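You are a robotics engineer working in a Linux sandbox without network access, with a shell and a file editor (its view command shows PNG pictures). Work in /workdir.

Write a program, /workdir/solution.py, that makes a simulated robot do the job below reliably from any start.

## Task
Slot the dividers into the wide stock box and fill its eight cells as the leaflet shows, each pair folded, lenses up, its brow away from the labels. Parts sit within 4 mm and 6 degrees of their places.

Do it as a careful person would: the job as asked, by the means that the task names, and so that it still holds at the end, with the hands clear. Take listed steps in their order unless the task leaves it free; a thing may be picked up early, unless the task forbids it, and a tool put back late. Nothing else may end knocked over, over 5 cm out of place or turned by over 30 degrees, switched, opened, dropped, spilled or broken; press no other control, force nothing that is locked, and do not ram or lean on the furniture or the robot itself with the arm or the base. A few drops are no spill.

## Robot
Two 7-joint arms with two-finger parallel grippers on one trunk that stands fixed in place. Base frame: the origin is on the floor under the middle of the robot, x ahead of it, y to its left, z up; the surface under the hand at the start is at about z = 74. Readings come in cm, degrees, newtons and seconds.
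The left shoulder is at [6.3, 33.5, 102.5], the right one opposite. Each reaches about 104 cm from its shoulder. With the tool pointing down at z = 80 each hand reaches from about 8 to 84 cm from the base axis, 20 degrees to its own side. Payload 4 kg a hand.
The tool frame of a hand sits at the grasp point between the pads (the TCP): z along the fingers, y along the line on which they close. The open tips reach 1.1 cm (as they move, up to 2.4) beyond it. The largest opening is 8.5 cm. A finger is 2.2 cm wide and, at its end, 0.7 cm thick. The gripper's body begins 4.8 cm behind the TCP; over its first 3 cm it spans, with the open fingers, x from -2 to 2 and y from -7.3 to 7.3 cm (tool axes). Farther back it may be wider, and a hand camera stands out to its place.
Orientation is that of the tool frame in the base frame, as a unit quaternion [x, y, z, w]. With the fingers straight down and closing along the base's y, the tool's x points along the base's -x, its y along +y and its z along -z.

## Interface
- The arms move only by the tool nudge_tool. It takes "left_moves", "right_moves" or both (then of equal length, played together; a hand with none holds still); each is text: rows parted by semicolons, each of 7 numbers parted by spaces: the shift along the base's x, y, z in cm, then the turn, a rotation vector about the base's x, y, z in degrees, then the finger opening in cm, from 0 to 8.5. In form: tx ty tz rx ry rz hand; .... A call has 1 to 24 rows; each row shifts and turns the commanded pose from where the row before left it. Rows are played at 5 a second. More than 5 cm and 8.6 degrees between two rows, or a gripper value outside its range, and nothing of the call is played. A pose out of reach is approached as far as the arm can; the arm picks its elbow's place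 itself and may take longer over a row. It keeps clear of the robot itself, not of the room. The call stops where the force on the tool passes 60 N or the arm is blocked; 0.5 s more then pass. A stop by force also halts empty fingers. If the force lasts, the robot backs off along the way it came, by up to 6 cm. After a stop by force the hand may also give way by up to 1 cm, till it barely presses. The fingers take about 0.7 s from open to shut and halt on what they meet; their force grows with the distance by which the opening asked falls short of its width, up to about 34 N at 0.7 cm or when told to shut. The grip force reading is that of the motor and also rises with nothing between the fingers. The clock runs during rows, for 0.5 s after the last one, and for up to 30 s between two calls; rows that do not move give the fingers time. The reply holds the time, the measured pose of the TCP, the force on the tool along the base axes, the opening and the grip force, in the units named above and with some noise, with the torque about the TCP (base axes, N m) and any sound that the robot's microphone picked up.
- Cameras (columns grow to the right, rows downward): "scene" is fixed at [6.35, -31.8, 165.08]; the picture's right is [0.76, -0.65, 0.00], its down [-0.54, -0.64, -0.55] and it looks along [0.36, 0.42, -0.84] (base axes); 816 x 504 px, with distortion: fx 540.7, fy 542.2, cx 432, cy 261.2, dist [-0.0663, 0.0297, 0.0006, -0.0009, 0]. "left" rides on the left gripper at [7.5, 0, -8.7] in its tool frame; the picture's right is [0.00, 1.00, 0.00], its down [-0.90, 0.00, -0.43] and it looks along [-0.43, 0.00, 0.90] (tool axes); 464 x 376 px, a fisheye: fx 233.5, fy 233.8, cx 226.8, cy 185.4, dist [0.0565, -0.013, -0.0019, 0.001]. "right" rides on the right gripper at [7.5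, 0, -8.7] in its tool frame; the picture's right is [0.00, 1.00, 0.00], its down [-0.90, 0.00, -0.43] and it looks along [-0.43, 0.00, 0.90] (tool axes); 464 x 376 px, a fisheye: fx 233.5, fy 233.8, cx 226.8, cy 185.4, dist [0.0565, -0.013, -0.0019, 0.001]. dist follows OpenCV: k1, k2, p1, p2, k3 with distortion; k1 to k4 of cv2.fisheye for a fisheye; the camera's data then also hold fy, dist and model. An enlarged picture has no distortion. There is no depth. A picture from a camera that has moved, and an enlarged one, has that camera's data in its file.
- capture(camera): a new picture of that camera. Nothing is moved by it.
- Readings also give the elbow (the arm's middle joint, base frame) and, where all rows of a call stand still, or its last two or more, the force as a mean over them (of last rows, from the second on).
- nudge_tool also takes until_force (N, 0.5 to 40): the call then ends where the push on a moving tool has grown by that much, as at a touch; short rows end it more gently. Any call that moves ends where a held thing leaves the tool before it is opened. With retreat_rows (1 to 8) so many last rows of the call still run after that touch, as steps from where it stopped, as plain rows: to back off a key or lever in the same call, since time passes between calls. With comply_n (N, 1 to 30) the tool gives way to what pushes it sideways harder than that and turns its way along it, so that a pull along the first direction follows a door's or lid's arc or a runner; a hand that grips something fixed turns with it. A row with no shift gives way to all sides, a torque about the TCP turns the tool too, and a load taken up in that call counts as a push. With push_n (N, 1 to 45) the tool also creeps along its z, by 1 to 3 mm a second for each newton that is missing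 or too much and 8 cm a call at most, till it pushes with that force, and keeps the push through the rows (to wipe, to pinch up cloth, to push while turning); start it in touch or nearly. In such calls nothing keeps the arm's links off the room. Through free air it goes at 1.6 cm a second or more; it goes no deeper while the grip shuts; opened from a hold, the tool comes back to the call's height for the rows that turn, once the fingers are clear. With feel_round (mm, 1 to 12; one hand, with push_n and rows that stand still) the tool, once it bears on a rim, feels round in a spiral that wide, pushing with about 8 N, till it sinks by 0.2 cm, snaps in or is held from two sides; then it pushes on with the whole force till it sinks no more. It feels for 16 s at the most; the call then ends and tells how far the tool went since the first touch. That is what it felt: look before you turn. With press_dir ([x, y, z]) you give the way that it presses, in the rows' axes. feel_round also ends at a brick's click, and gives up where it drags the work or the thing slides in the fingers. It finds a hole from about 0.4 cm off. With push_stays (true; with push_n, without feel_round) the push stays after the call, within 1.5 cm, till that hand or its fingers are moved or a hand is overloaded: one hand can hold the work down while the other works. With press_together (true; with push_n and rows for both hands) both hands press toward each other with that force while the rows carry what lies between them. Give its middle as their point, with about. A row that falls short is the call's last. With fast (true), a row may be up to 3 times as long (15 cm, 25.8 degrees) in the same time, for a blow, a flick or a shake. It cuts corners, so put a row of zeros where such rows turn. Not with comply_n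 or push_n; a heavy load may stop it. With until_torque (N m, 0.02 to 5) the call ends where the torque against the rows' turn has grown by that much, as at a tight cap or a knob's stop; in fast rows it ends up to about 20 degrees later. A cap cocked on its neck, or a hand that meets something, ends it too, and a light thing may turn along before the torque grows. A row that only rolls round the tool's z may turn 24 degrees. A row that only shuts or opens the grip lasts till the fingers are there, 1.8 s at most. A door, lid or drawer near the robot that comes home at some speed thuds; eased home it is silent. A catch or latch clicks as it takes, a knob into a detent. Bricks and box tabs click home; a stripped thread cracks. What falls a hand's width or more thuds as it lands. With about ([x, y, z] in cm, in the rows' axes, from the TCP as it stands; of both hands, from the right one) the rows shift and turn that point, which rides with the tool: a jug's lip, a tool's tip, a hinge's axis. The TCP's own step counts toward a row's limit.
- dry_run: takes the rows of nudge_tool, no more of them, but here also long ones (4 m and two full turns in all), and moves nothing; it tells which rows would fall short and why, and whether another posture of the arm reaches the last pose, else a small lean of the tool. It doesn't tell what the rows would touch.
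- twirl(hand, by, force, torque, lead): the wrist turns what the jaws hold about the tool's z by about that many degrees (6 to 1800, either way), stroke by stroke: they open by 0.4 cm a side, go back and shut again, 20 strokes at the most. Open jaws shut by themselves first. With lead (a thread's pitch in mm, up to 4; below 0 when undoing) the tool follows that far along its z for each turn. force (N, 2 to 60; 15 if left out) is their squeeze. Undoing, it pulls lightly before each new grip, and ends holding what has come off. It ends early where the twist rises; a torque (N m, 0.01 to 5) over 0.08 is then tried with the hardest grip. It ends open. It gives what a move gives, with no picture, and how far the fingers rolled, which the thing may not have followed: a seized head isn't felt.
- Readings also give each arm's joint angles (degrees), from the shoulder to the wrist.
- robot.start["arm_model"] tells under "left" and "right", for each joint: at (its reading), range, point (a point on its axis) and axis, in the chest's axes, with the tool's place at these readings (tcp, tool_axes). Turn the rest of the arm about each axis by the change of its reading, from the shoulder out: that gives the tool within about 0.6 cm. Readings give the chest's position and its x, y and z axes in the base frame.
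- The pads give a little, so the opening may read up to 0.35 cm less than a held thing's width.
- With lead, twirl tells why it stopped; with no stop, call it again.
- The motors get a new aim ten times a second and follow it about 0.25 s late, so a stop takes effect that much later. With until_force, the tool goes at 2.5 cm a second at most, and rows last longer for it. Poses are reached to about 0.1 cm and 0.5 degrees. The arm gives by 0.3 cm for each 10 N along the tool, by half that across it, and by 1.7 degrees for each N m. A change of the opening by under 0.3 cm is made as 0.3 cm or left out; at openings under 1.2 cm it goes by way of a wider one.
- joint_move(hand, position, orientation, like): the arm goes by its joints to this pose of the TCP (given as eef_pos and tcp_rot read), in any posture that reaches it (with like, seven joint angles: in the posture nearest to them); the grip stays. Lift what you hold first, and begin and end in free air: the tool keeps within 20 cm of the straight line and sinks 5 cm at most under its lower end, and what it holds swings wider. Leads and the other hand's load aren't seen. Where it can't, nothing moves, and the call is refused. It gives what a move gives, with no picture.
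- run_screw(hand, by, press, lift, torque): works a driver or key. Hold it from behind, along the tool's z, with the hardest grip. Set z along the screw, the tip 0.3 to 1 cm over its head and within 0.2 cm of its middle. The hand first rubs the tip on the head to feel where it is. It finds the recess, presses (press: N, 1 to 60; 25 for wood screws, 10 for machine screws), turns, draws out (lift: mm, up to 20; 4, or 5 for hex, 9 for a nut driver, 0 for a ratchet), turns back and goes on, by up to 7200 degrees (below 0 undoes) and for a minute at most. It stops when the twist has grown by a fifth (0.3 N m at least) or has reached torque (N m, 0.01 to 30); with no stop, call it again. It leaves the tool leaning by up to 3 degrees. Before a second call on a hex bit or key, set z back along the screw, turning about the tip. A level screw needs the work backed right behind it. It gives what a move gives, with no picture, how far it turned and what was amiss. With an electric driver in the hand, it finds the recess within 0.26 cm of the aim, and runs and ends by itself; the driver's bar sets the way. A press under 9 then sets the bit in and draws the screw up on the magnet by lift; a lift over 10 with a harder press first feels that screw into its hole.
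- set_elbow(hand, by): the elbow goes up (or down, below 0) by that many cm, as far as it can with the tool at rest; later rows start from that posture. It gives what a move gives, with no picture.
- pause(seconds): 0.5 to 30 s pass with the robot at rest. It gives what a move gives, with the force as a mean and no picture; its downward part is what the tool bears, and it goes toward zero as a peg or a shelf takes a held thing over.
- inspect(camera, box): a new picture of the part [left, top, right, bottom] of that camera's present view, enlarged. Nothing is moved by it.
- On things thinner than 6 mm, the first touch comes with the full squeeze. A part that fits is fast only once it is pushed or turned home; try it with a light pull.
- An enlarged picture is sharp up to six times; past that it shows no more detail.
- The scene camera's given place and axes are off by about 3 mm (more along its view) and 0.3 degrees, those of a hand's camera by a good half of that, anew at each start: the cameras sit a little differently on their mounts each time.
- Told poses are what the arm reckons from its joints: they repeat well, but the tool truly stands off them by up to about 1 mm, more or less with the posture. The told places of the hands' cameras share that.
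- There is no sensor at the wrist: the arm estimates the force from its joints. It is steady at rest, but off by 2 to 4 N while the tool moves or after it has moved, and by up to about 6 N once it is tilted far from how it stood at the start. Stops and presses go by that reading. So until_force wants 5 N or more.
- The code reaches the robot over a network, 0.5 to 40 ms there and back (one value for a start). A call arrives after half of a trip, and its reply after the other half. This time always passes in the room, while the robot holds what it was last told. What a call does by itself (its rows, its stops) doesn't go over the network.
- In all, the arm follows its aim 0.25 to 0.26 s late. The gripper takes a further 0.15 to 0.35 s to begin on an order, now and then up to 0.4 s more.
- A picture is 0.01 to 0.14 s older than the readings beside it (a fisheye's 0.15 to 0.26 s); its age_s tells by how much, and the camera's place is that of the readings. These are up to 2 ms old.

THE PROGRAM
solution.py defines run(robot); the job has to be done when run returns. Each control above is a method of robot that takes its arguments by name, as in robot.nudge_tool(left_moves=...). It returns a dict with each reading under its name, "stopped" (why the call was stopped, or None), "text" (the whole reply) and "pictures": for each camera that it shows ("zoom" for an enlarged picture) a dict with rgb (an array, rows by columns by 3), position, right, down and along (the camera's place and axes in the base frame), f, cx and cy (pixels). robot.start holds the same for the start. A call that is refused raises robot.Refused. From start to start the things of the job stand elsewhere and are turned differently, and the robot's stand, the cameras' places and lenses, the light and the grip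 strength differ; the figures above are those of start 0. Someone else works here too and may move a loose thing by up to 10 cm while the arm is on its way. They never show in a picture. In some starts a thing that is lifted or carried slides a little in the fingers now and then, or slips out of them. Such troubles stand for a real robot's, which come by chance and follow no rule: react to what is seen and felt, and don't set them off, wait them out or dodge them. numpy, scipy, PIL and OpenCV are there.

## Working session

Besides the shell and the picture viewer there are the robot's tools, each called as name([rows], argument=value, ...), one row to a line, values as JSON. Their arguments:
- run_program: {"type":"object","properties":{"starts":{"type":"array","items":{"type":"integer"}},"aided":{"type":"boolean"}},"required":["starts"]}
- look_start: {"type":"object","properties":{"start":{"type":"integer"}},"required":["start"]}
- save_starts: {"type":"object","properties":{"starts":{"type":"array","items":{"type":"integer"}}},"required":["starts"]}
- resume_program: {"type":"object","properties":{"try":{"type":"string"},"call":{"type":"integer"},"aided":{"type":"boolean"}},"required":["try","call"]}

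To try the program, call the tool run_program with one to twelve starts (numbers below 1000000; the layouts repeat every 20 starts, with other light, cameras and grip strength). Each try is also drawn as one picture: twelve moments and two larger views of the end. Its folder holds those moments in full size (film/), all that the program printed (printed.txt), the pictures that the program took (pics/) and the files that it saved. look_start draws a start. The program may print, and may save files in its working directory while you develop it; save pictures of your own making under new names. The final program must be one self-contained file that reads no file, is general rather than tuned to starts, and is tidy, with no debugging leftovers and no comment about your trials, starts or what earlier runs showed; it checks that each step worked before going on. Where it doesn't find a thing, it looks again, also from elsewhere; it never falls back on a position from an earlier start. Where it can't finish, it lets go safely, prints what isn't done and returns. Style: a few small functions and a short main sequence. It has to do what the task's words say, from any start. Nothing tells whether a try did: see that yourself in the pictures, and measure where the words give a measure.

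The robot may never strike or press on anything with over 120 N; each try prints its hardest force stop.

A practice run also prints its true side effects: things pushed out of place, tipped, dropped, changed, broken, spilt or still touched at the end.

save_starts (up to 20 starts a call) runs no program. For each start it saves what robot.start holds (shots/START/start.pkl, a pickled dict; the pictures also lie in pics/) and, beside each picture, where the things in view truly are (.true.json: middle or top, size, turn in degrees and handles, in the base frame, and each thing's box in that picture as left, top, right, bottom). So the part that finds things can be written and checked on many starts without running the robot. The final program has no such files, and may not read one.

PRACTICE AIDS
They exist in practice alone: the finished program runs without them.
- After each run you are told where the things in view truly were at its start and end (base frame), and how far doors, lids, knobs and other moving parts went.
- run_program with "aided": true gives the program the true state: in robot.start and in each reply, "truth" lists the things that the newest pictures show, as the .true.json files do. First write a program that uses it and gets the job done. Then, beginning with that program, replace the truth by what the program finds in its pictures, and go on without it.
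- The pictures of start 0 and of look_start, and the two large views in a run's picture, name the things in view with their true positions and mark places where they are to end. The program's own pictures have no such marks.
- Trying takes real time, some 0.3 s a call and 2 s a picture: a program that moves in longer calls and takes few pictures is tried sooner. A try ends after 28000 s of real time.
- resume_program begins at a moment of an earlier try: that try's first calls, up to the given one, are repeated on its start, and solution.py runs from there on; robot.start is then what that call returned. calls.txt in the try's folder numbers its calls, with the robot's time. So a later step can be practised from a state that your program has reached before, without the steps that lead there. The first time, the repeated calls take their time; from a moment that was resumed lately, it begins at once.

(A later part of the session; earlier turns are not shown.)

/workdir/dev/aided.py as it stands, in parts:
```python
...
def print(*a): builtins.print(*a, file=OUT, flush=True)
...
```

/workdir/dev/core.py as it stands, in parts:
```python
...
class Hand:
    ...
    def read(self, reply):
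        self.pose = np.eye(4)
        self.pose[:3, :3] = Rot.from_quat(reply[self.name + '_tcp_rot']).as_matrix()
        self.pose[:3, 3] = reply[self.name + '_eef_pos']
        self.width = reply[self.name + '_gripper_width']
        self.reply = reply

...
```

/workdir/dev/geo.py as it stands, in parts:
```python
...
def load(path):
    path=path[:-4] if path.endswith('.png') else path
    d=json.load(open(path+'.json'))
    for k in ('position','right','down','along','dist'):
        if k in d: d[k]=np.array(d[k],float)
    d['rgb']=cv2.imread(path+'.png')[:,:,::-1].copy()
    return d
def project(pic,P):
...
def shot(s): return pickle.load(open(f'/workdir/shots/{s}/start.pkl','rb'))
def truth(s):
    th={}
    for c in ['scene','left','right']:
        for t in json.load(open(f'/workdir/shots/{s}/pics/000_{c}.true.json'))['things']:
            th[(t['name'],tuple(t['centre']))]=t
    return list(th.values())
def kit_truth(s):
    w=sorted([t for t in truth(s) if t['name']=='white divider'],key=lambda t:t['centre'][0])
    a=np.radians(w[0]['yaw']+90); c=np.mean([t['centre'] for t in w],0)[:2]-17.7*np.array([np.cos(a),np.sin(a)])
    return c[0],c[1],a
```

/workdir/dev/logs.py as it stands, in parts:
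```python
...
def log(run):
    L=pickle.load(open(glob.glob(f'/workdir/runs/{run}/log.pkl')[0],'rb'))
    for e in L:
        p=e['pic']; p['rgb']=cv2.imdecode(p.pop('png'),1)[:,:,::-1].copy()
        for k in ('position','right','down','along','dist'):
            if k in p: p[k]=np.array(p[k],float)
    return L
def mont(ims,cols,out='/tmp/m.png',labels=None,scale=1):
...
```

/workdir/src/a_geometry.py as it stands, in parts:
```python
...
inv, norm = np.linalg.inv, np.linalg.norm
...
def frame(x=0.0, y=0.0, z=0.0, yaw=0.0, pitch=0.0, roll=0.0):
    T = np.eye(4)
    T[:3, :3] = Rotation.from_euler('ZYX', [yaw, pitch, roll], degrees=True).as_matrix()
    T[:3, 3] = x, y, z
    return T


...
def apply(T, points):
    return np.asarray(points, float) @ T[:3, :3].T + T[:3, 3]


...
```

View /workdir/start0/pics/000_scene.png

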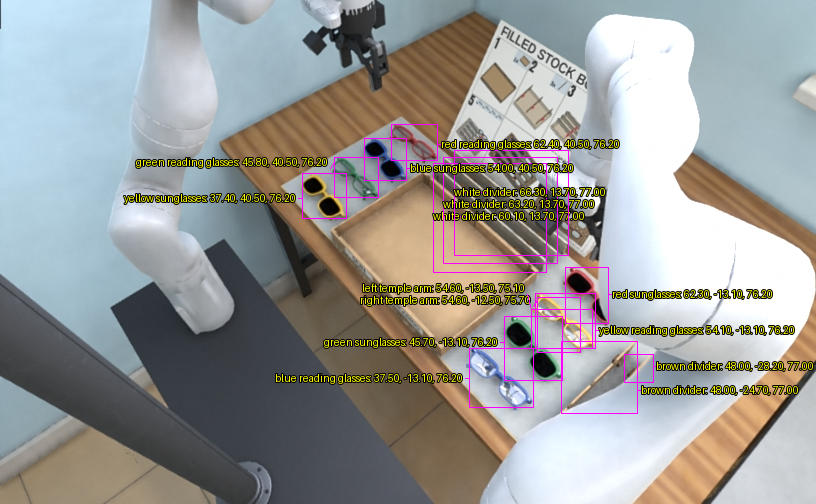

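```bash
cd /workdir; cat dev/logs.py dev/geo.py dev/t13.py dev/t12.py dev/t10.py dev/t11.py; ls runs; ls runs/013_start4 runs/013_start4/film; cat runs/013_start4/out.txt
```

```text
import pickle, cv2, numpy as np, glob
def log(run):
    L=pickle.load(open(glob.glob(f'/workdir/runs/{run}/log.pkl')[0],'rb'))
    for e in L:
        p=e['pic']; p['rgb']=cv2.imdecode(p.pop('png'),1)[:,:,::-1].copy()
        for k in ('position','right','down','along','dist'):
            if k in p: p[k]=np.array(p[k],float)
    return L
def mont(ims,cols,out='/tmp/m.png',labels=None,scale=1):
    if scale!=1: ims=[cv2.resize(i,None,fx=scale,fy=scale,interpolation=cv2.INTER_AREA if scale<1 else cv2.INTER_CUBIC) for i in ims]
    h=max(i.shape[0] for i in ims); w=max(i.shape[1] for i in ims); rows=(len(ims)+cols-1)//cols
    M=np.zeros((rows*h,cols*w,3),np.uint8)
    for k,i in enumerate(ims):
        i=np.ascontiguousarray(i[:,:,::-1] if i.ndim==3 else np.dstack([i]*3))
        if labels: cv2.putText(i,str(labels[k]),(4,14),0,0.5,(0,0,255),1)
        M[k//cols*h:k//cols*h+i.shape[0],k%cols*w:k%cols*w+i.shape[1]]=i
    cv2.imwrite(out,M)
import numpy as np, cv2, json
def load(path):
    path=path[:-4] if path.endswith('.png') else path
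    d=json.load(open(path+'.json'))
    for k in ('position','right','down','along','dist'):
        if k in d: d[k]=np.array(d[k],float)
    d['rgb']=cv2.imread(path+'.png')[:,:,::-1].copy()
    return d
def project(pic,P):
    P=np.asarray(P,float); d=P-pic['position']; x=d@pic['right']; y=d@pic['down']; z=d@pic['along']
    m=pic.get('model'); k=pic.get('dist')
    if m=='fisheye':
        r=np.hypot(x,y); th=np.arctan2(r,z)
        td=th*(1+k[0]*th**2+k[1]*th**4+k[2]*th**6+k[3]*th**8)/np.maximum(r,1e-9); a,b=x*td,y*td
    else:
        a,b=x/z,y/z
        if k is not None:
            r2=a*a+b*b; g=1+k[0]*r2+k[1]*r2**2+k[4]*r2**3
            a,b=a*g+2*k[2]*a*b+k[3]*(r2+2*a*a), b*g+k[2]*(r2+2*b*b)+2*k[3]*a*b
    return np.stack([pic['f']*a+pic['cx'],pic.get('fy',pic['f'])*b+pic['cy']],-1)
def ray(pic,uv):
    uv=np.asarray(uv,float).reshape(-1,2); m=pic.get('model'); k=pic.get('dist')
    K=np.array([[pic['f'],0,pic['cx']],[0,pic.get('fy',pic['f']),pic['cy']],[0,0,1]])
    if m=='fisheye': n=cv2.fisheye.undistortPoints(uv[:,None],K,k)[:,0]
    else: n=cv2.undistortPoints(uv[:,None],K,k)[:,0]
    return n[:,:1]*pic['right']+n[:,1:]*pic['down']+pic['along']
def hit(pic,uv,val,axis=2):
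    r=ray(pic,uv); return pic['position']+r*((val-pic['position'][axis])/r[:,axis])[:,None]
def ortho(pic,o,u,v,nu,nv):
    g=np.array(o)+np.arange(nu)[None,:,None]*np.array(u)+np.arange(nv)[:,None,None]*np.array(v)
    q=project(pic,g).astype(np.float32)
    return cv2.remap(pic['rgb'],q[...,0],q[...,1],cv2.INTER_CUBIC)
def grid_view(pic,c,u,v,w,h,s=100):
    """plane through c, axes u (right), v (down); ticks each cm"""
    u=np.array(u,float);v=np.array(v,float);c=np.array(c,float)
    o=c-u*w/2-v*h/2
    im=ortho(pic,o,u/s,v/s,int(w*s),int(h*s))[:,:,::-1].copy()
    ov=im.copy()
    for i in range(-int(w/2),int(w/2)+1):
        x=int((i+w/2)*s); cv2.line(ov,(x,0),(x,im.shape[0]),(255,0,255),1); cv2.putText(im,str(i),(x+2,12),0,0.4,(255,0,255),1);cv2.putText(ov,str(i),(x+2,12),0,0.4,(255,0,255),1)
    for i in range(-int(h/2),int(h/2)+1):
        y=int((i+h/2)*s); cv2.line(ov,(0,y),(im.shape[1],y),(255,0,255),1); cv2.putText(im,str(i),(2,y-2),0,0.4,(255,0,255),1);cv2.putText(ov,str(i),(2,y-2),0,0.4,(255,0,255),1)
    return cv2.addWeighted(im,0.6,ov,0.4,0)
def tri(obs):
    A=np.zeros((3,3));b=np.zeros(3)
    for pic,uv in obs:
        r=ray(pic,uv)[0]; r/=np.linalg.norm(r); M=np.eye(3)-np.outer(r,r); A+=M;b+=M@pic['position']
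    P=np.linalg.solve(A,b)
    return P,[np.round(project(p,P)-uv,1) for p,uv in obs]
import pickle
def shot(s): return pickle.load(open(f'/workdir/shots/{s}/start.pkl','rb'))
def truth(s):
    th={}
    for c in ['scene','left','right']:
        for t in json.load(open(f'/workdir/shots/{s}/pics/000_{c}.true.json'))['things']:
            th[(t['name'],tuple(t['centre']))]=t
    return list(th.values())
def kit_truth(s):
    w=sorted([t for t in truth(s) if t['name']=='white divider'],key=lambda t:t['centre'][0])
    a=np.radians(w[0]['yaw']+90); c=np.mean([t['centre'] for t in w],0)[:2]-17.7*np.array([np.cos(a),np.sin(a)])
    return c[0],c[1],a
import sys,time,os; sys.path.insert(0,'dev')
from logs import *; from geo import kit_truth
for f in ('a_geometry','b_vision'): exec(open(f'src/{f}.py').read())
np.set_printoptions(precision=2,suppress=True,linewidth=150)
cal=pickle.load(open('dev/cal.pkl','rb')); R={}
def told(p): T=np.eye(4); T[:3]=np.array([p[k] for k in ('right','down','along','position')]).T; return T
t0=time.time(); n=0
for run in ('013_start17','013_start10','013_start18','012_start1','013_start19'):
    L=log(run)
    for i,e in enumerate(L):
        if not(e['tag'] in('calib','final','missed','moved') or e['tag'].startswith('lost')): continue
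        v=View(e['pic'],told(e['pic'])@cal[run,e['hand']])
        for name in CELLS:
            t=[t for t in e['truth'] if t['name']==' '.join(name)]
            b=outline(v,name[0]); n+=1
            s,T=best_of(fit_pair(v,b,name,G,[1.5,1.5,1,5,20,10],1.5) for G in pair_guesses(v,b,76.2))
            if T is None: continue
            if not t: d=np.full(6,9.); dist=0; tilt=0
            else: t=t[0]; d=difference(frame(*t['centre'],t['yaw']+90)@RESTING,T); dist=norm(np.subtract(t['centre'],v.eye)); tilt=t['tilt']
            ok=norm(d[:3])<1 and (norm(d[3:])<12 or tilt>12)
            R.setdefault(ok,[]).append(s)
            if tilt>6 or (not ok and s>0.45): print(run,i,e['tag'],name,'%.2f'%s,d,round(dist),tilt)
for k in R: print(k,len(R[k]),np.percentile(R[k],[0,5,25,50,75,95,100]))
print((time.time()-t0)/n)
import sys,time,os; sys.path.insert(0,'dev')
from logs import *; from geo import kit_truth
for f in ('core','vis','gl','dv'): exec(open(f'dev/{f}.py').read())
np.set_printoptions(precision=2,suppress=True,linewidth=150)
cal=pickle.load(open('dev/cal.pkl','rb')); R={}; rng=np.random.default_rng(0)
for run in sorted(os.listdir('runs')):
    if run[:3] not in('013','012'): continue
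    L=log(run)
    for i,e in enumerate(L):
        if 'divider' not in e['tag'] or e['tag'].split()[0] not in('hover','after'): continue
        v=View(e['pic'],cal[run,e['hand']])
        for t in e['truth']:
            if t['name']!=e['tag'].split(' ',1)[1] or t['tilt']>2: continue
            T=frame(*t['centre'][:2],t['foot_top_z'][1],t['yaw']); Ln=t['size'][0]
            if T[:3,0]@e['tool'][:3,0]<0: T=T@frame(yaw=180)
            c=apply(inv(T),v.camera[:3,3])
            if abs(c[1])>16 or c[2]<10: continue
            ang=np.degrees(np.arctan2(abs(c[1]),c[2])); S=T@frame(rng.normal(),rng.normal()*.2,0,rng.normal()*.7)
            pl,sup=sight_plane(v,S,Ln,-1,1); l=pl@T; y=[-(l[3]+l[0]*x)/l[1] for x in(-Ln/2,Ln/2)]
            where='box' if t['foot_top_z'][1]>79.3 else 'rack'; end=(0,0)
            if ang<3:
                F=divider_pose(S,[pl,[0,0,1,-T[2,3]]],Ln); d,q=divider_end(v,F,Ln); end=((inv(T)@F@frame(d))[0,3],q)
            R.setdefault((t['name'],where,int(ang/12)*12+(3 if ang>=3 else 0)),[]).append([*y,sup,*end])
            if abs(np.array(y)).max()>.45 or sup<.5 or (abs(end[0])>.3 and where=='rack'): print(run,i,e['tag'],where,round(ang),np.array(y),round(sup,2),np.array(end))
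for k in sorted(R): a=np.array(R[k]); print(k,len(a),a.mean(0),a.std(0),a[:,[2,4]].min(0))
import sys,time,os; sys.path.insert(0,'dev')
from logs import *; from geo import kit_truth
for f in ('core','vis','gl','dv'): exec(open(f'dev/{f}.py').read())
np.set_printoptions(precision=2,suppress=True,linewidth=150)
cal=pickle.load(open('dev/cal.pkl','rb'))
for run in sorted(os.listdir('runs')):
    if run[:3] not in('012','013'): continue
    L=log(run); s=int(run.split('start')[1]); x,y,a=kit_truth(s%20); B=frame(x,y,78.4,np.degrees(a)); o=''
    for e in [e for e in L if e['tag'] in('survey',)]+[L[10]]+[e for e in L if e['tag']=='final']:
        v=View(e['pic'],np.eye(4)); t=time.time(); sc,T=find_box(v,frame(45,0,78.4)); t=time.time()-t; E=inv(B)@T
        F=fit_stripes([v],T,RIM,[1,1,.3,.01,.01,3],(0.9,0.5,0.25)); E2=inv(B)@F
        o+=' | %.1f (%.1f %.1f %.1f)>(%.1f %.1f %.1f) %.2f'%(sc,*E[:2,3],yaw_of(E),*E2[:2,3],yaw_of(E2),support(v,F,RIM))
    print(run[4:],o)
print(t)
import sys,time,os; sys.path.insert(0,'dev')
from logs import *; from geo import kit_truth
for f in ('core','vis','gl','dv'): exec(open(f'dev/{f}.py').read())
np.set_printoptions(precision=2,suppress=True,linewidth=150)
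cal=pickle.load(open('dev/cal.pkl','rb'))
for run in sorted(os.listdir('runs')):
    if run[:3] not in('013',): continue
    L=log(run); s=int(run.split('start')[1]); x,y,a=kit_truth(s%20); B=frame(x,y,78.4,np.degrees(a)); o=''
    V=lambda e:View(e['pic'],cal[run,e['hand']])
    hb=[e for e in L if e['tag']=='hover brown divider'][0]; sv=[e for e in L if e['tag']=='survey']
    t=time.time()
    for views,turn,length in (([V(sv[1]),V(hb)],0,23.9),([V(sv[0]),V(sv[1]),V(L[10])],90,32.9)):
        o+=' ||'+''.join(' %.2f(%.1f %.1f %.0f)'%(sc,*(inv(B)@T)[:2,3],yaw_of(inv(B)@T)) for sc,T in find_dividers(views,B@frame(z=.7,yaw=turn),length))
    print(run[4:],o)
print(time.time()-t)
002_start1
003_start3
004_start3
005_start3
006_start3
007_start3
008_start3
009_start3
010_start0
010_start1
010_start4
011_start0
012_start0
012_start1
013_start10
013_start11
013_start15
013_start16
013_start17
013_start18
013_start19
013_start2
013_start4
013_start5
013_start6
013_start7
runs/013_start4:
calls.txt
film
film.png
log.pkl
out.txt
pics
printed.txt
solution.py

runs/013_start4/film:
00_0s.png
01_28s.png
02_54s.png
03_75s.png
04_96s.png
05_118s.png
06_150s.png
07_179s.png
08_213s.png
09_251s.png
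10_311s.png
11_352s.png
  elbow , 0.5, 0.1] J [37, 22, -28, 92, 32, 63, -76] el [19, 24, 142]  ->  -0.9, -0.2] J [52, 19, -6, 93, 22, 59, -68] el [15, 22, 142] 
  elbow , -0.4, -0.7] J [12, 24, -32, 94, 1, 49, 34] el [22, 30, 141]  -> , 0.0, -0.5] J [20, 22, -19, 95, -7, 49, 41] el [21, 28, 142] 
  elbow .7, -0.4] J [30, 14, -26, 102, 27, 57, -69] el [15, -28, 143]  -> .6, -0.6] J [30, 14, -27, 102, 27, 57, -69] el [15, -28, 143] 
  elbow 7, 0.4, 0.5] J [-6, 24, -49, 99, 9, 49, 32] el [23, -36, 141]  ->  0.4, 1.4] J [14, 18, -19, 99, -10, 49, 49] el [19, -30, 142] 
box [44.5 -2.4] 12.0
real 636 10:48:18 elbow 42
```

View /workdir/runs/013_start4/film.png

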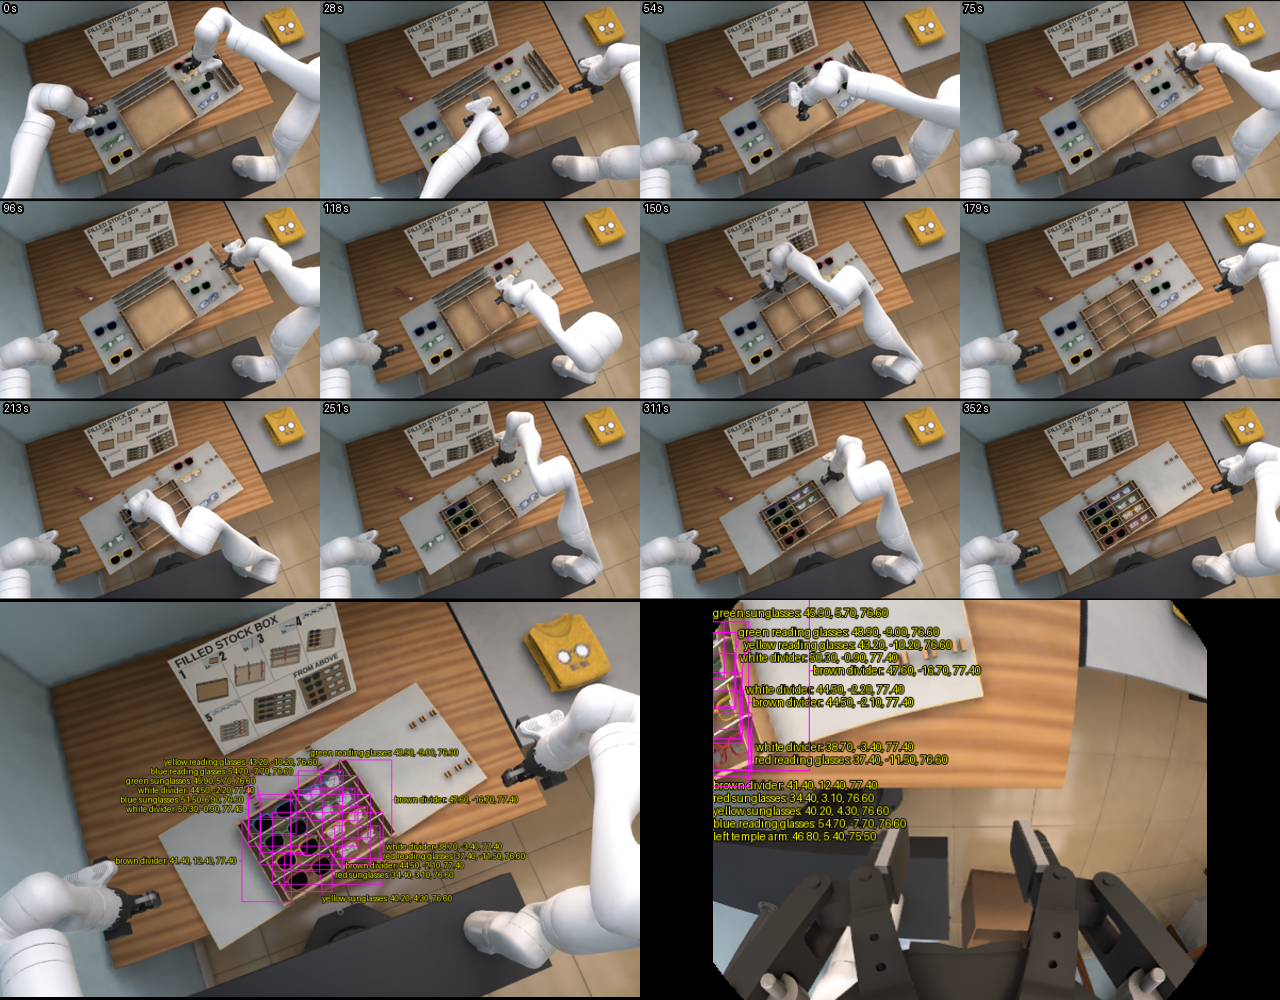

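```bash
cd /workdir; python -c "
import sys; sys.path.insert(0,'dev')
from logs import *
L=log('013_start4')
print([(i,e['tag']) for i,e in enumerate(L)])
idx=[0,5,10,13,18,19,21,22,33,34,36,37]
mont([L[i]['pic']['rgb'] for i in idx],4,labels=[L[i]['tag'] for i in idx],scale=0.85)
print({k:(v if k!='rgb' else 0) for k,v in L[0]['pic'].items()})
"; head -30 runs/013_start4/calls.txt | cut -c1-200; cat runs/013_start{2,5,6,7,10,11,15,16,17,18,19}/out.txt | grep -v elbow | cut -c1-190
```

```text
[(0, 'survey'), (1, 'surveyzoom'), (2, 'surveyzoom'), (3, 'surveyzoom'), (4, 'surveyzoom'), (5, 'survey'), (6, 'surveyzoom'), (7, 'surveyzoom'), (8, 'surveyzoom'), (9, 'surveyzoom'), (10, 'calib'), (11, 'calib'), (12, 'calib'), (13, 'calib'), (14, 'calib'), (15, 'calib'), (16, 'calib'), (17, 'calib'), (18, 'hover brown divider'), (19, 'close brown divider'), (20, 'lifted brown divider'), (21, 'carried brown divider'), (22, 'after brown divider'), (23, 'hover brown divider'), (24, 'close brown divider'), (25, 'lifted brown divider'), (26, 'carried brown divider'), (27, 'after brown divider'), (28, 'hover brown divider'), (29, 'close brown divider'), (30, 'lifted brown divider'), (31, 'carried brown divider'), (32, 'after brown divider'), (33, 'hover white divider'), (34, 'close white divider'), (35, 'lifted white divider'), (36, 'carried white divider'), (37, 'after white divider'), (38, 'hover white divider'), (39, 'close white divider'), (40, 'lifted white divider'), (41, 'carried white divider'), (42, 'after white divider'), (43, 'hover white divider'), (44, 'close white divider'), (45, 'lifted white divider'), (46, 'carried white divider'), (47, 'after white divider'), (48, 'hoverzoom blue sunglasses'), (49, 'close blue sunglasses'), (50, 'lifted blue sunglasses'), (51, 'carriedwide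 blue sunglasses'), (52, 'carried blue sunglasses'), (53, 'after blue sunglasses'), (54, 'hoverzoom green sunglasses'), (55, 'close green sunglasses'), (56, 'lifted green sunglasses'), (57, 'carriedwide green sunglasses'), (58, 'carried green sunglasses'), (59, 'after green sunglasses'), (60, 'hoverzoom yellow sunglasses'), (61, 'close yellow sunglasses'), (62, 'lifted yellow sunglasses'), (63, 'carriedwide yellow sunglasses'), (64, 'carried yellow sunglasses'), (65, 'after yellow sunglasses'), (66, 'hoverzoom red sunglasses'), (67, 'close red sunglasses'), (68, 'lifted red sunglasses'), (69, 'carriedwide red sunglasses'), (70, 'carried red sunglasses'), (71, 'after red sunglasses'), (72, 'hoverzoom blue reading glasses'), (73, 'close blue reading glasses'), (74, 'lifted blue reading glasses'), (75, 'carriedwide blue reading glasses'), (76, 'carried blue reading glasses'), (77, 'after blue reading glasses'), (78, 'hoverzoom green reading glasses'), (79, 'close green reading glasses'), (80, 'lifted green reading glasses'), (81, 'carriedwide green reading glasses'), (82, 'carried green reading glasses'), (83, 'after green reading glasses'), (84, 'hoverzoom yellow reading glasses'), (85, 'close yellow reading glasses'), (86, 'lifted yellow reading glasses'), (87, 'carriedwide yellow reading glasses'), (88, 'carried yellow reading glasses'), (89, 'after yellow reading glasses'), (90, 'hoverzoom red reading glasses'), (91, 'close red reading glasses'), (92, 'lifted red reading glasses'), (93, 'carriedwide red reading glasses'), (94, 'carried red reading glasses'), (95, 'after red reading glasses'), (96, 'final')]
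{'position': array([ 48.64,  20.14, 113.99]), 'right': array([ 1.0e-04, -1.0e+00,  3.2e-03]), 'down': array([-9.723e-01,  7.000e-04,  2.339e-01]), 'along': array([-0.2339, -0.0032, -0.9723]), 'f': 233.5, 'cx': 226.8, 'cy': 185.4, 'fy': 233.8, 'dist': array([ 0.0565, -0.013 , -0.0019,  0.001 ]), 'model': 'fisheye', 'age_s': 0.201, 'rgb': 0}
1 9.9 s joint_move
2 11.0 s nudge_tool
3 21.2 s joint_move
4 22.3 s nudge_tool
5 22.3 s capture
6 22.4 s inspect
7 22.4 s inspect
8 22.5 s inspect
9 22.5 s inspect
10 22.6 s capture
11 22.6 s inspect
12 22.7 s inspect
13 22.7 s inspect
14 22.8 s inspect
15 26.1 s nudge_tool
16 28.0 s nudge_tool
17 29.6 s set_elbow
18 29.6 s capture
19 32.4 s nudge_tool
20 33.6 s set_elbow
21 33.7 s capture
22 39.0 s nudge_tool
23 39.8 s nudge_tool
24 39.8 s capture
25 43.3 s nudge_tool
26 43.4 s capture
27 46.7 s nudge_tool
28 50.6 s nudge_tool
29 51.4 s set_elbow
30 51.5 s capture
box [35.5  3.7] 0.0
  !!STOP right [53.18  6.12 86.26] [53.2         6.07883429 86.31822198] w 0.00 F [-0.8, 1.4, 0.1] J [26, 46, -14, 76, -3, 50, 56] el [33, -20, 132] stopped in row 4 (right hand): the held t
  SLID lifted [ 0.14 -0.05 -6.24] ([53.2, 3.9, 77.0], -90.0, 0, [74.9, 79.1]) w 0.00 F [-0.8, 1.4, 0.1] J [26, 46, -14, 76, -3, 50, 56] el [33, -20, 132] stopped in row 4 (right hand): the h
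  SLID carried [ 0.14 -0.05 -6.24] ([53.2, 3.9, 77.0], -90.0, 0, [74.9, 79.1]) w 0.00 F [-0.8, 1.4, 0.1] J [26, 46, -14, 76, -3, 50, 56] el [33, -20, 132] stopped in row 4 (right hand): the 
  LOST white divider [([29.6, 3.7, 77.4], -90.0, 0, [75.3, 79.5]), ([53.2, 3.9, 77.0], -90.0, 0, [74.9, 79.1]), ([56.3, 3.7, 77.0], -90.0, 0, [74.9, 79.1])]
ABORT
box [50.5 -6.3] 0.0
brown divider right dz -0.02 err [0.  0.3 0. ] 0 w 0.29 F [-0.8, -0.5, 5.3] J [61, 49, 20, 84, -6, 40, -44] el [22, -6, 130] 
  box moved [50.5 -6.3] -> ([50.5, -6.0, 76.6], -90.0, 0, [74.9, 78.4])
box [45.5  3.7] 0.0
brown divider right dz 1.38 err [0.2 0.  1.4] 7 w 0.32 F [-0.9, -0.2, -0.1] J [72, 54, 26, 70, -10, 51, -51] el [17, -1, 127] st
ABORT
box [45.5  8.7] 0.0
  SLID lifted [-0.15 -0.06 -0.31] ([66.4, 8.6, 83.0], -90.0, 3, [80.1, 85.9]) w 0.27 F [-0.7, -3.1, -1.2] J [10, 55, -18, 57, 1, 64, 70] el [40, 28, 127] 
  SLID carried [-0.11 -0.11 -0.29] ([51.5, 8.5, 83.0], -90.0, 3, [79.9, 86.1]) w 0.27 F [-0.9, -1.9, -0.3] J [10, 38, -20, 93, -2, 44, 67] el [32, 29, 136] 
  touch on pick w 5.83 F [-1.4, -1.7, 3.0] J [17, 30, 20, 134, 7, 17, -2] el [26, 27, 139] stopped in row 4 (left hand): the force on the tool changed by as much as was asked; the commanded 
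  MISSED w 1.49 F [1.0, -3.1, 12.0] J [19, 29, 22, 134, 7, 17, -3] el [26, 27, 139] 
  !!STOP left [36.35 38.29 89.04] [36.89 38.29 89.84] w 5.72 F [-0.7, -1.0, -0.6] J [21, 14, 23, 127, 10, 39, -2] el [16, 30, 143] 
ABORT
box [45.5 -1.3] 0.0
  SLID carried [ 0.    0.02 -0.61] ([45.6, 13.6, 82.7], 0.0, 0, [80.6, 84.9]) w 0.27 F [0.7, 0.4, 0.0] J [63, 44, 13, 78, 4, 50, -57] el [20, -7, 133] 
brown divider right dz 0.57 err [0. 0. 0.] 0 w 0.27 F [0.9, 0.5, 1.1] J [64, 48, 13, 81, 4, 42, -58] el [21, -5, 130] stopped
  SLID lifted [-0.   -0.16 -0.4 ] yaw 1.1 ([37.4, 25.3, 82.3], -93.0, 21, [80.1, 84.5]) w 5.00 F [-0.3, 2.7, -1.0] J [32, 22, 16, 128, 10, 34, -22] el [20, 25, 142] 
  SLID carried [ 0.05 -0.15 -0.42] yaw 1.2 ([42.6, 6.0, 82.1], -89.0, 22, [79.9, 84.4]) w 5.00 F [-0.1, 2.1, -0.2] J [48, 35, 12, 100, 3, 53, -40] el [23, 15, 137] 
yellow sunglasses left dz 0.04 err [-0.6  0.   0. ] yaw -90.0 5 w 4.96 F [-1.3, 1.9, 4.5] J [47, 41, 11, 103, 3, 44, -40] el [25, 13, 
  SLID carried [ 0.46 -0.16  0.22] yaw 2.9 ([37.1, 6.1, 82.8], -87.0, 0, [82.0, 83.6]) w 4.87 F [1.6, -0.5, -0.7] J [69, 37, 28, 101, -38, 43, -19] el [16, -9, 136] 
red sunglasses right dz 2.83 err [-0.5  0.1  0. ] yaw -90.0 5 w 4.87 F [0.5, -1.9, 1.8] J [69, 40, 26, 103, -41, 38, -20] el [16, -8
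  !!STOP left [44.33 28.41 84.47] [44.29664566 28.43698939 84.4562952 ] w 3.76 F [-0.2, 1.6, -1.2] J [29, 29, 18, 113, 4, 42, -18] el [24, 23, 139] stopped in row 4 (left hand): the held thi
  SLID lifted [-0.95  0.95 -6.21] yaw 11.0 ([44.8, 26.4, 76.4], -77.0, 65, [74.4, 78.4]) w 3.76 F [-0.2, 1.6, -1.2] J [29, 29, 18, 113, 4, 42, -18] el [24, 23, 139] stopped in row 4 (left ha
  SLID carried [-0.95  0.95 -6.21] yaw 11.0 ([44.8, 26.4, 76.4], -77.0, 65, [74.4, 78.4]) w 3.76 F [-0.2, 1.6, -1.2] J [29, 29, 18, 113, 4, 42, -18] el [24, 23, 139] stopped in row 4 (left h
  LOST green reading glasses ([44.8, 26.4, 76.4], -77.0, 66, [74.4, 78.4])
  SKIP tilted green reading glasses ([44.8, 26.4, 76.4], -77.0, 66, [74.4, 78.4])
  view out of reach right -100 75.15302463434236 -145.32228322799727
  view out of reach right 0 71.92455185817984 -42.65768913378375
box [55.5 13.7] 0.0
  !!STOP left [ 51.4  -24.73  86.13] [ 51.37883429 -24.7         86.31822198] w 0.00 F [1.5, -1.6, -0.6] J [58, 64, 5, 36, 8, 73, -58] el [26, 1, 121] stopped in row 4 (left hand): the held 
  SLID lifted [-0.09 -0.03 -6.09] ([57.9, -24.8, 77.0], 0.0, 7, [74.9, 79.1]) w 0.00 F [1.5, -1.6, -0.6] J [58, 64, 5, 36, 8, 73, -58] el [26, 1, 121] stopped in row 4 (left hand): the held 
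  SLID carried [-0.09 -0.03 -6.09] ([57.9, -24.8, 77.0], 0.0, 7, [74.9, 79.1]) w 0.00 F [1.5, -1.6, -0.6] J [58, 64, 5, 36, 8, 73, -58] el [26, 1, 121] stopped in row 4 (left hand): the held
  LOST brown divider [([57.9, -24.8, 77.0], 0.0, 7, [74.9, 79.1]), ([58.0, -28.2, 77.0], 0.0, 0, [74.9, 79.1]), ([58.0, -31.7, 77.0], 0.0, 0, [74.9, 79.1])]
ABORT
box [49.5 -7.3] 12.0
  SLID carried [ 0.04 -0.04 -0.54] ([46.4, 7.3, 82.7], 12.0, 0, [80.5, 84.8]) w 0.28 F [0.5, -0.4, 0.4] J [62, 38, 18, 92, -3, 39, -34] el [19, -10, 135] 
brown divider right dz 0.55 err [-0.  -0.1  0. ] 0 w 0.28 F [-1.8, -0.3, 1.8] J [60, 43, 16, 95, -4, 32, -34] el [21, -8, 133] stop
  box moved [49.5 -7.3] -> ([49.5, -7.5, 76.6], -78.0, 0, [74.9, 78.4])
yellow sunglasses left dz -0.01 err [0.3 0.1 0. ] yaw -76.0 5 w 4.93 F [-0.6, -0.4, 2.8] J [50, 48, 10, 87, 0, 56, -54] el [27, 10, 
box [55.5  3.7] 0.0
  SLID carried [ 0.05 -0.09 -0.41] ([55.7, 18.5, 82.9], 0.0, 1, [80.7, 85.1]) w 0.26 F [-0.6, 0.2, 0.4] J [62, 59, 30, 49, -16, 65, -42] el [24, -1, 124] 
brown divider right dz 0.46 err [0.1 0.1 0. ] 0 w 0.26 F [-1.0, -0.9, 2.3] J [62, 63, 29, 52, -16, 59, -43] el [24, 0, 121] stop
  SLID carried [-0.04 -0.01 -0.36] ([49.6, 3.7, 83.0], -90.0, 4, [79.8, 86.2]) w 0.26 F [-0.7, -1.7, -0.4] J [22, 37, -9, 92, -11, 43, 68] el [30, 24, 136] 
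box [45.5 -1.3] 0.0
brown divider right dz 2.50 err [0.1 0.  0. ] 0 w 0.28 F [-0.9, -0.9, -1.5] J [51, 29, 30, 123, -23, 19, -4] el [20, -17, 139] s
  SLID carried [ 0.25 -0.24  0.16] yaw 1.8 ([42.8, -8.8, 82.7], -88.0, 2, [81.6, 83.7]) w 4.83 F [0.9, -1.6, -0.7] J [55, 33, 35, 112, -44, 44, 8] el [20, -14, 138] 
  SKIP tilted red reading glasses ([71.0, 31.4, 75.5], -104.0, 66, [73.5, 77.5])
box [40.5  8.7] 0.0
  touch on pick w 5.80 F [0.0, -0.5, -1.4] J [62, 59, 8, 60, 0, 71, -52] el [23, 1, 124] stopped in row 4 (left hand): the force on the tool changed by as much as was asked; the commanded po
  MISSED w 1.60 F [-0.5, -0.4, 10.9] J [63, 59, 9, 59, 1, 72, -52] el [23, 1, 124] 
  !!STOP left [ 39.69 -15.06  88.62] [ 40.17 -15.2   90.24] w 5.75 F [-0.7, 0.0, -0.5] J [62, 52, 9, 55, 1, 82, -50] el [22, 4, 128] 
ABORT
box [50.5  8.7] 0.0
brown divider right dz -0.01 err [0.  0.3 0. ] 0 w 0.27 F [0.0, -2.0, 5.7] J [65, 64, 22, 49, -8, 60, -53] el [22, 1, 121] 
  box moved [50.5  8.7] -> ([50.4, 8.9, 76.6], -90.0, 0, [74.9, 78.4])
  box moved [50.5  9. ] -> ([50.5, 8.8, 76.6], -90.0, 0, [74.9, 78.4])
  MOVED(close) blue sunglasses ([59.0, 35.5, 76.2], -96.0, 5, [74.8, 77.6]) ([62.1, 37.2, 76.2], -101.0, 5, [74.8, 77.6])
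```

```bash
cd /workdir; python -c "
import sys; sys.path.insert(0,'dev')
from geo import *
exec(open('src/a_geometry.py').read())
np.set_printoptions(precision=1,suppress=True)
names=set()
for s in range(20):
    x,y,a=kit_truth(s); B=frame(x,y,0,np.degrees(a))
    th=truth(s); names|={t['name'] for t in th}
    o=''
    for t in th:
        if t['name'] not in ('white divider','brown divider','wide stock box') and 'glasses' not in t['name'] and 'temple' not in t['name']:
            o+=' | %s %s %s %s %s'%(t['name'],apply(inv(B),t.get('centre',[0,0,0])),t.get('size'),t.get('yaw'),t.get('tilt'))
    r=[t for t in th if t['name']=='red reading glasses']
    print(s,round(x,1),round(y,1),round(np.degrees(a)),[(apply(inv(B),t['centre']),t['yaw']+90,t['tilt']) for t in r],o[:200])
print(names)
"; cat runs/013_start4/printed.txt | tail -30
```

```text
0 45.5 13.7 0 [(array([16.9, 26.8, 76.2]), 5.0, 5)] 
1 50.5 -1.3 0 [(array([23.2, 30.9, 75.4]), 171.0, 6)] 
2 35.5 3.7 0 [(array([16.9, 26.8, 76.2]), 5.0, 5)] 
3 35.5 -1.3 0 [(array([16.9, 26.8, 76.2]), 5.0, 5)] 
4 44.5 -2.3 12 [(array([31.7, 28.7, 75.3]), -48.0, 5)] 
5 50.5 -6.3 0 [(array([16.9, 26.8, 76.2]), 5.0, 5)] 
6 45.5 3.7 0 [(array([16.9, 26.8, 76.2]), 5.0, 5)] 
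7 45.5 8.7 0 [(array([16.9, 26.8, 76.2]), 5.0, 5)] 
8 45.5 8.7 0 [(array([16.9, 26.8, 76.2]), 5.0, 5)] 
9 50.5 -1.3 0 [(array([16.9, 26.8, 76.2]), 5.0, 5)] 
10 45.5 -1.3 0 [(array([26.4, 26.3, 75.3]), 127.0, 5)] 
11 55.5 13.7 0 [(array([27.2, 24.3, 75.3]), 101.0, 5)] 
12 40.5 3.7 0 [(array([16.9, 26.8, 76.2]), 5.0, 5)] 
13 45.5 -1.3 0 [(array([16.9, 26.8, 76.2]), 5.0, 5)] 
14 35.5 3.7 0 [(array([16.9, 26.8, 76.2]), 5.0, 5)] 
15 49.5 -7.3 12 [(array([28.7, 23.3, 75.3]), -19.0, 5)] 
16 55.5 3.7 0 [(array([16.9, 26.8, 76.2]), 5.0, 5)] 
17 45.5 -1.3 0 [(array([25.5, 32.7, 75.5]), -14.0, 66)] 
18 40.5 8.7 0 [(array([25.4, 27.8, 75.6]), -40.0, 7)] 
19 50.5 8.7 0 [(array([16.9, 26.8, 76.2]), 5.0, 5)] 
{'blue reading glasses', 'red reading glasses', 'yellow sunglasses', 'green sunglasses', 'yellow reading glasses', 'red sunglasses', 'brown divider', 'blue sunglasses', 'white divider', 'left temple arm', 'right temple arm', 'green reading glasses'}
```

```bash
cd /workdir; python -c "
import sys; sys.path.insert(0,'dev')
from logs import *
L=log('013_start4'); M=log('013_start11'); N=log('013_start17')
ims=[L[0],L[5],L[43],L[47],M[0],M[5],N[0],N[10],L[96]]
mont([e['pic']['rgb'] for e in ims],3,labels=[e['tag'] for e in ims])
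"
```

```text
(no output)
```

View /tmp/m.png

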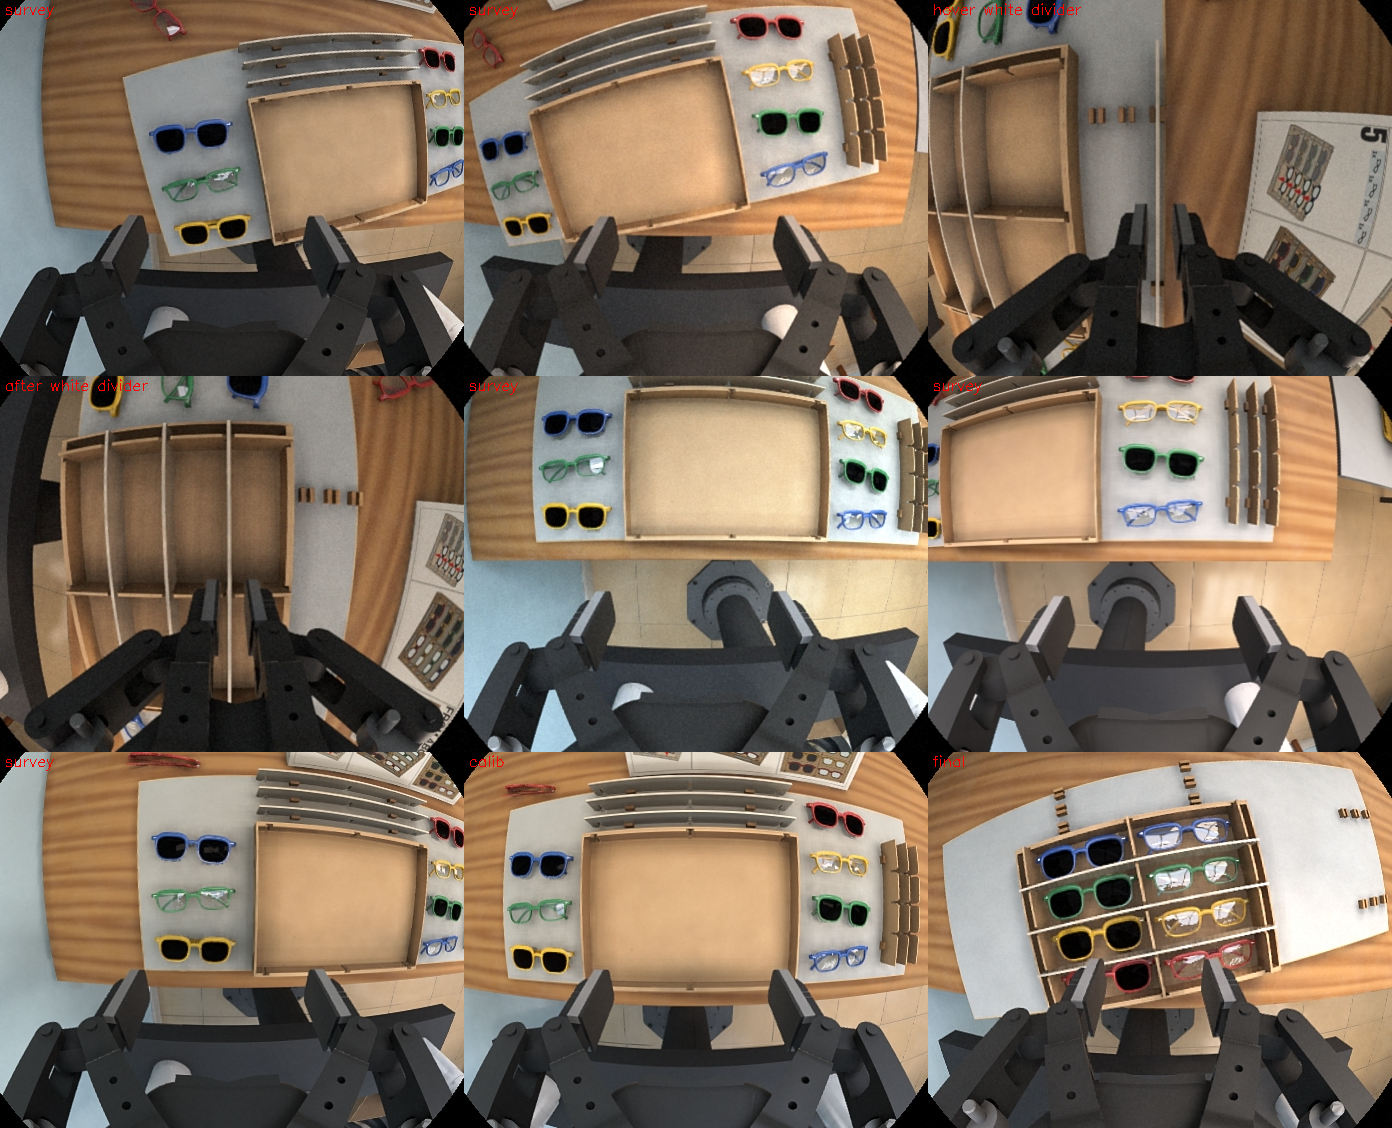

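```bash
cd /workdir; python -c "
import sys; sys.path.insert(0,'dev')
from geo import *; from logs import mont
exec(open('src/a_geometry.py').read())
ims=[]
for s in (1,2,4,11,15,16,7,19,5):
    x,y,a=kit_truth(s); B=frame(x,y,0,np.degrees(a))
    p=load(f'shots/{s}/pics/000_scene.png')
    p['rgb']=np.array(shot(s)['pictures']['scene']['rgb'])
    im=p['rgb'].copy()
    for xx in (24,28,32):
        q=project(p,apply(B,[[xx,yy,74] for yy in range(-30,31,10)]))
        cv2.polylines(im,[np.int32(q)],False,(255,0,255),1)
        for k in q: cv2.circle(im,tuple(np.int32(k)),2,(0,0,255),-1)
    ims.append(im[0:330,250:816])
mont(ims,3,labels=(1,2,4,11,15,16,7,19,5))
"
```

```text
(no output)
```

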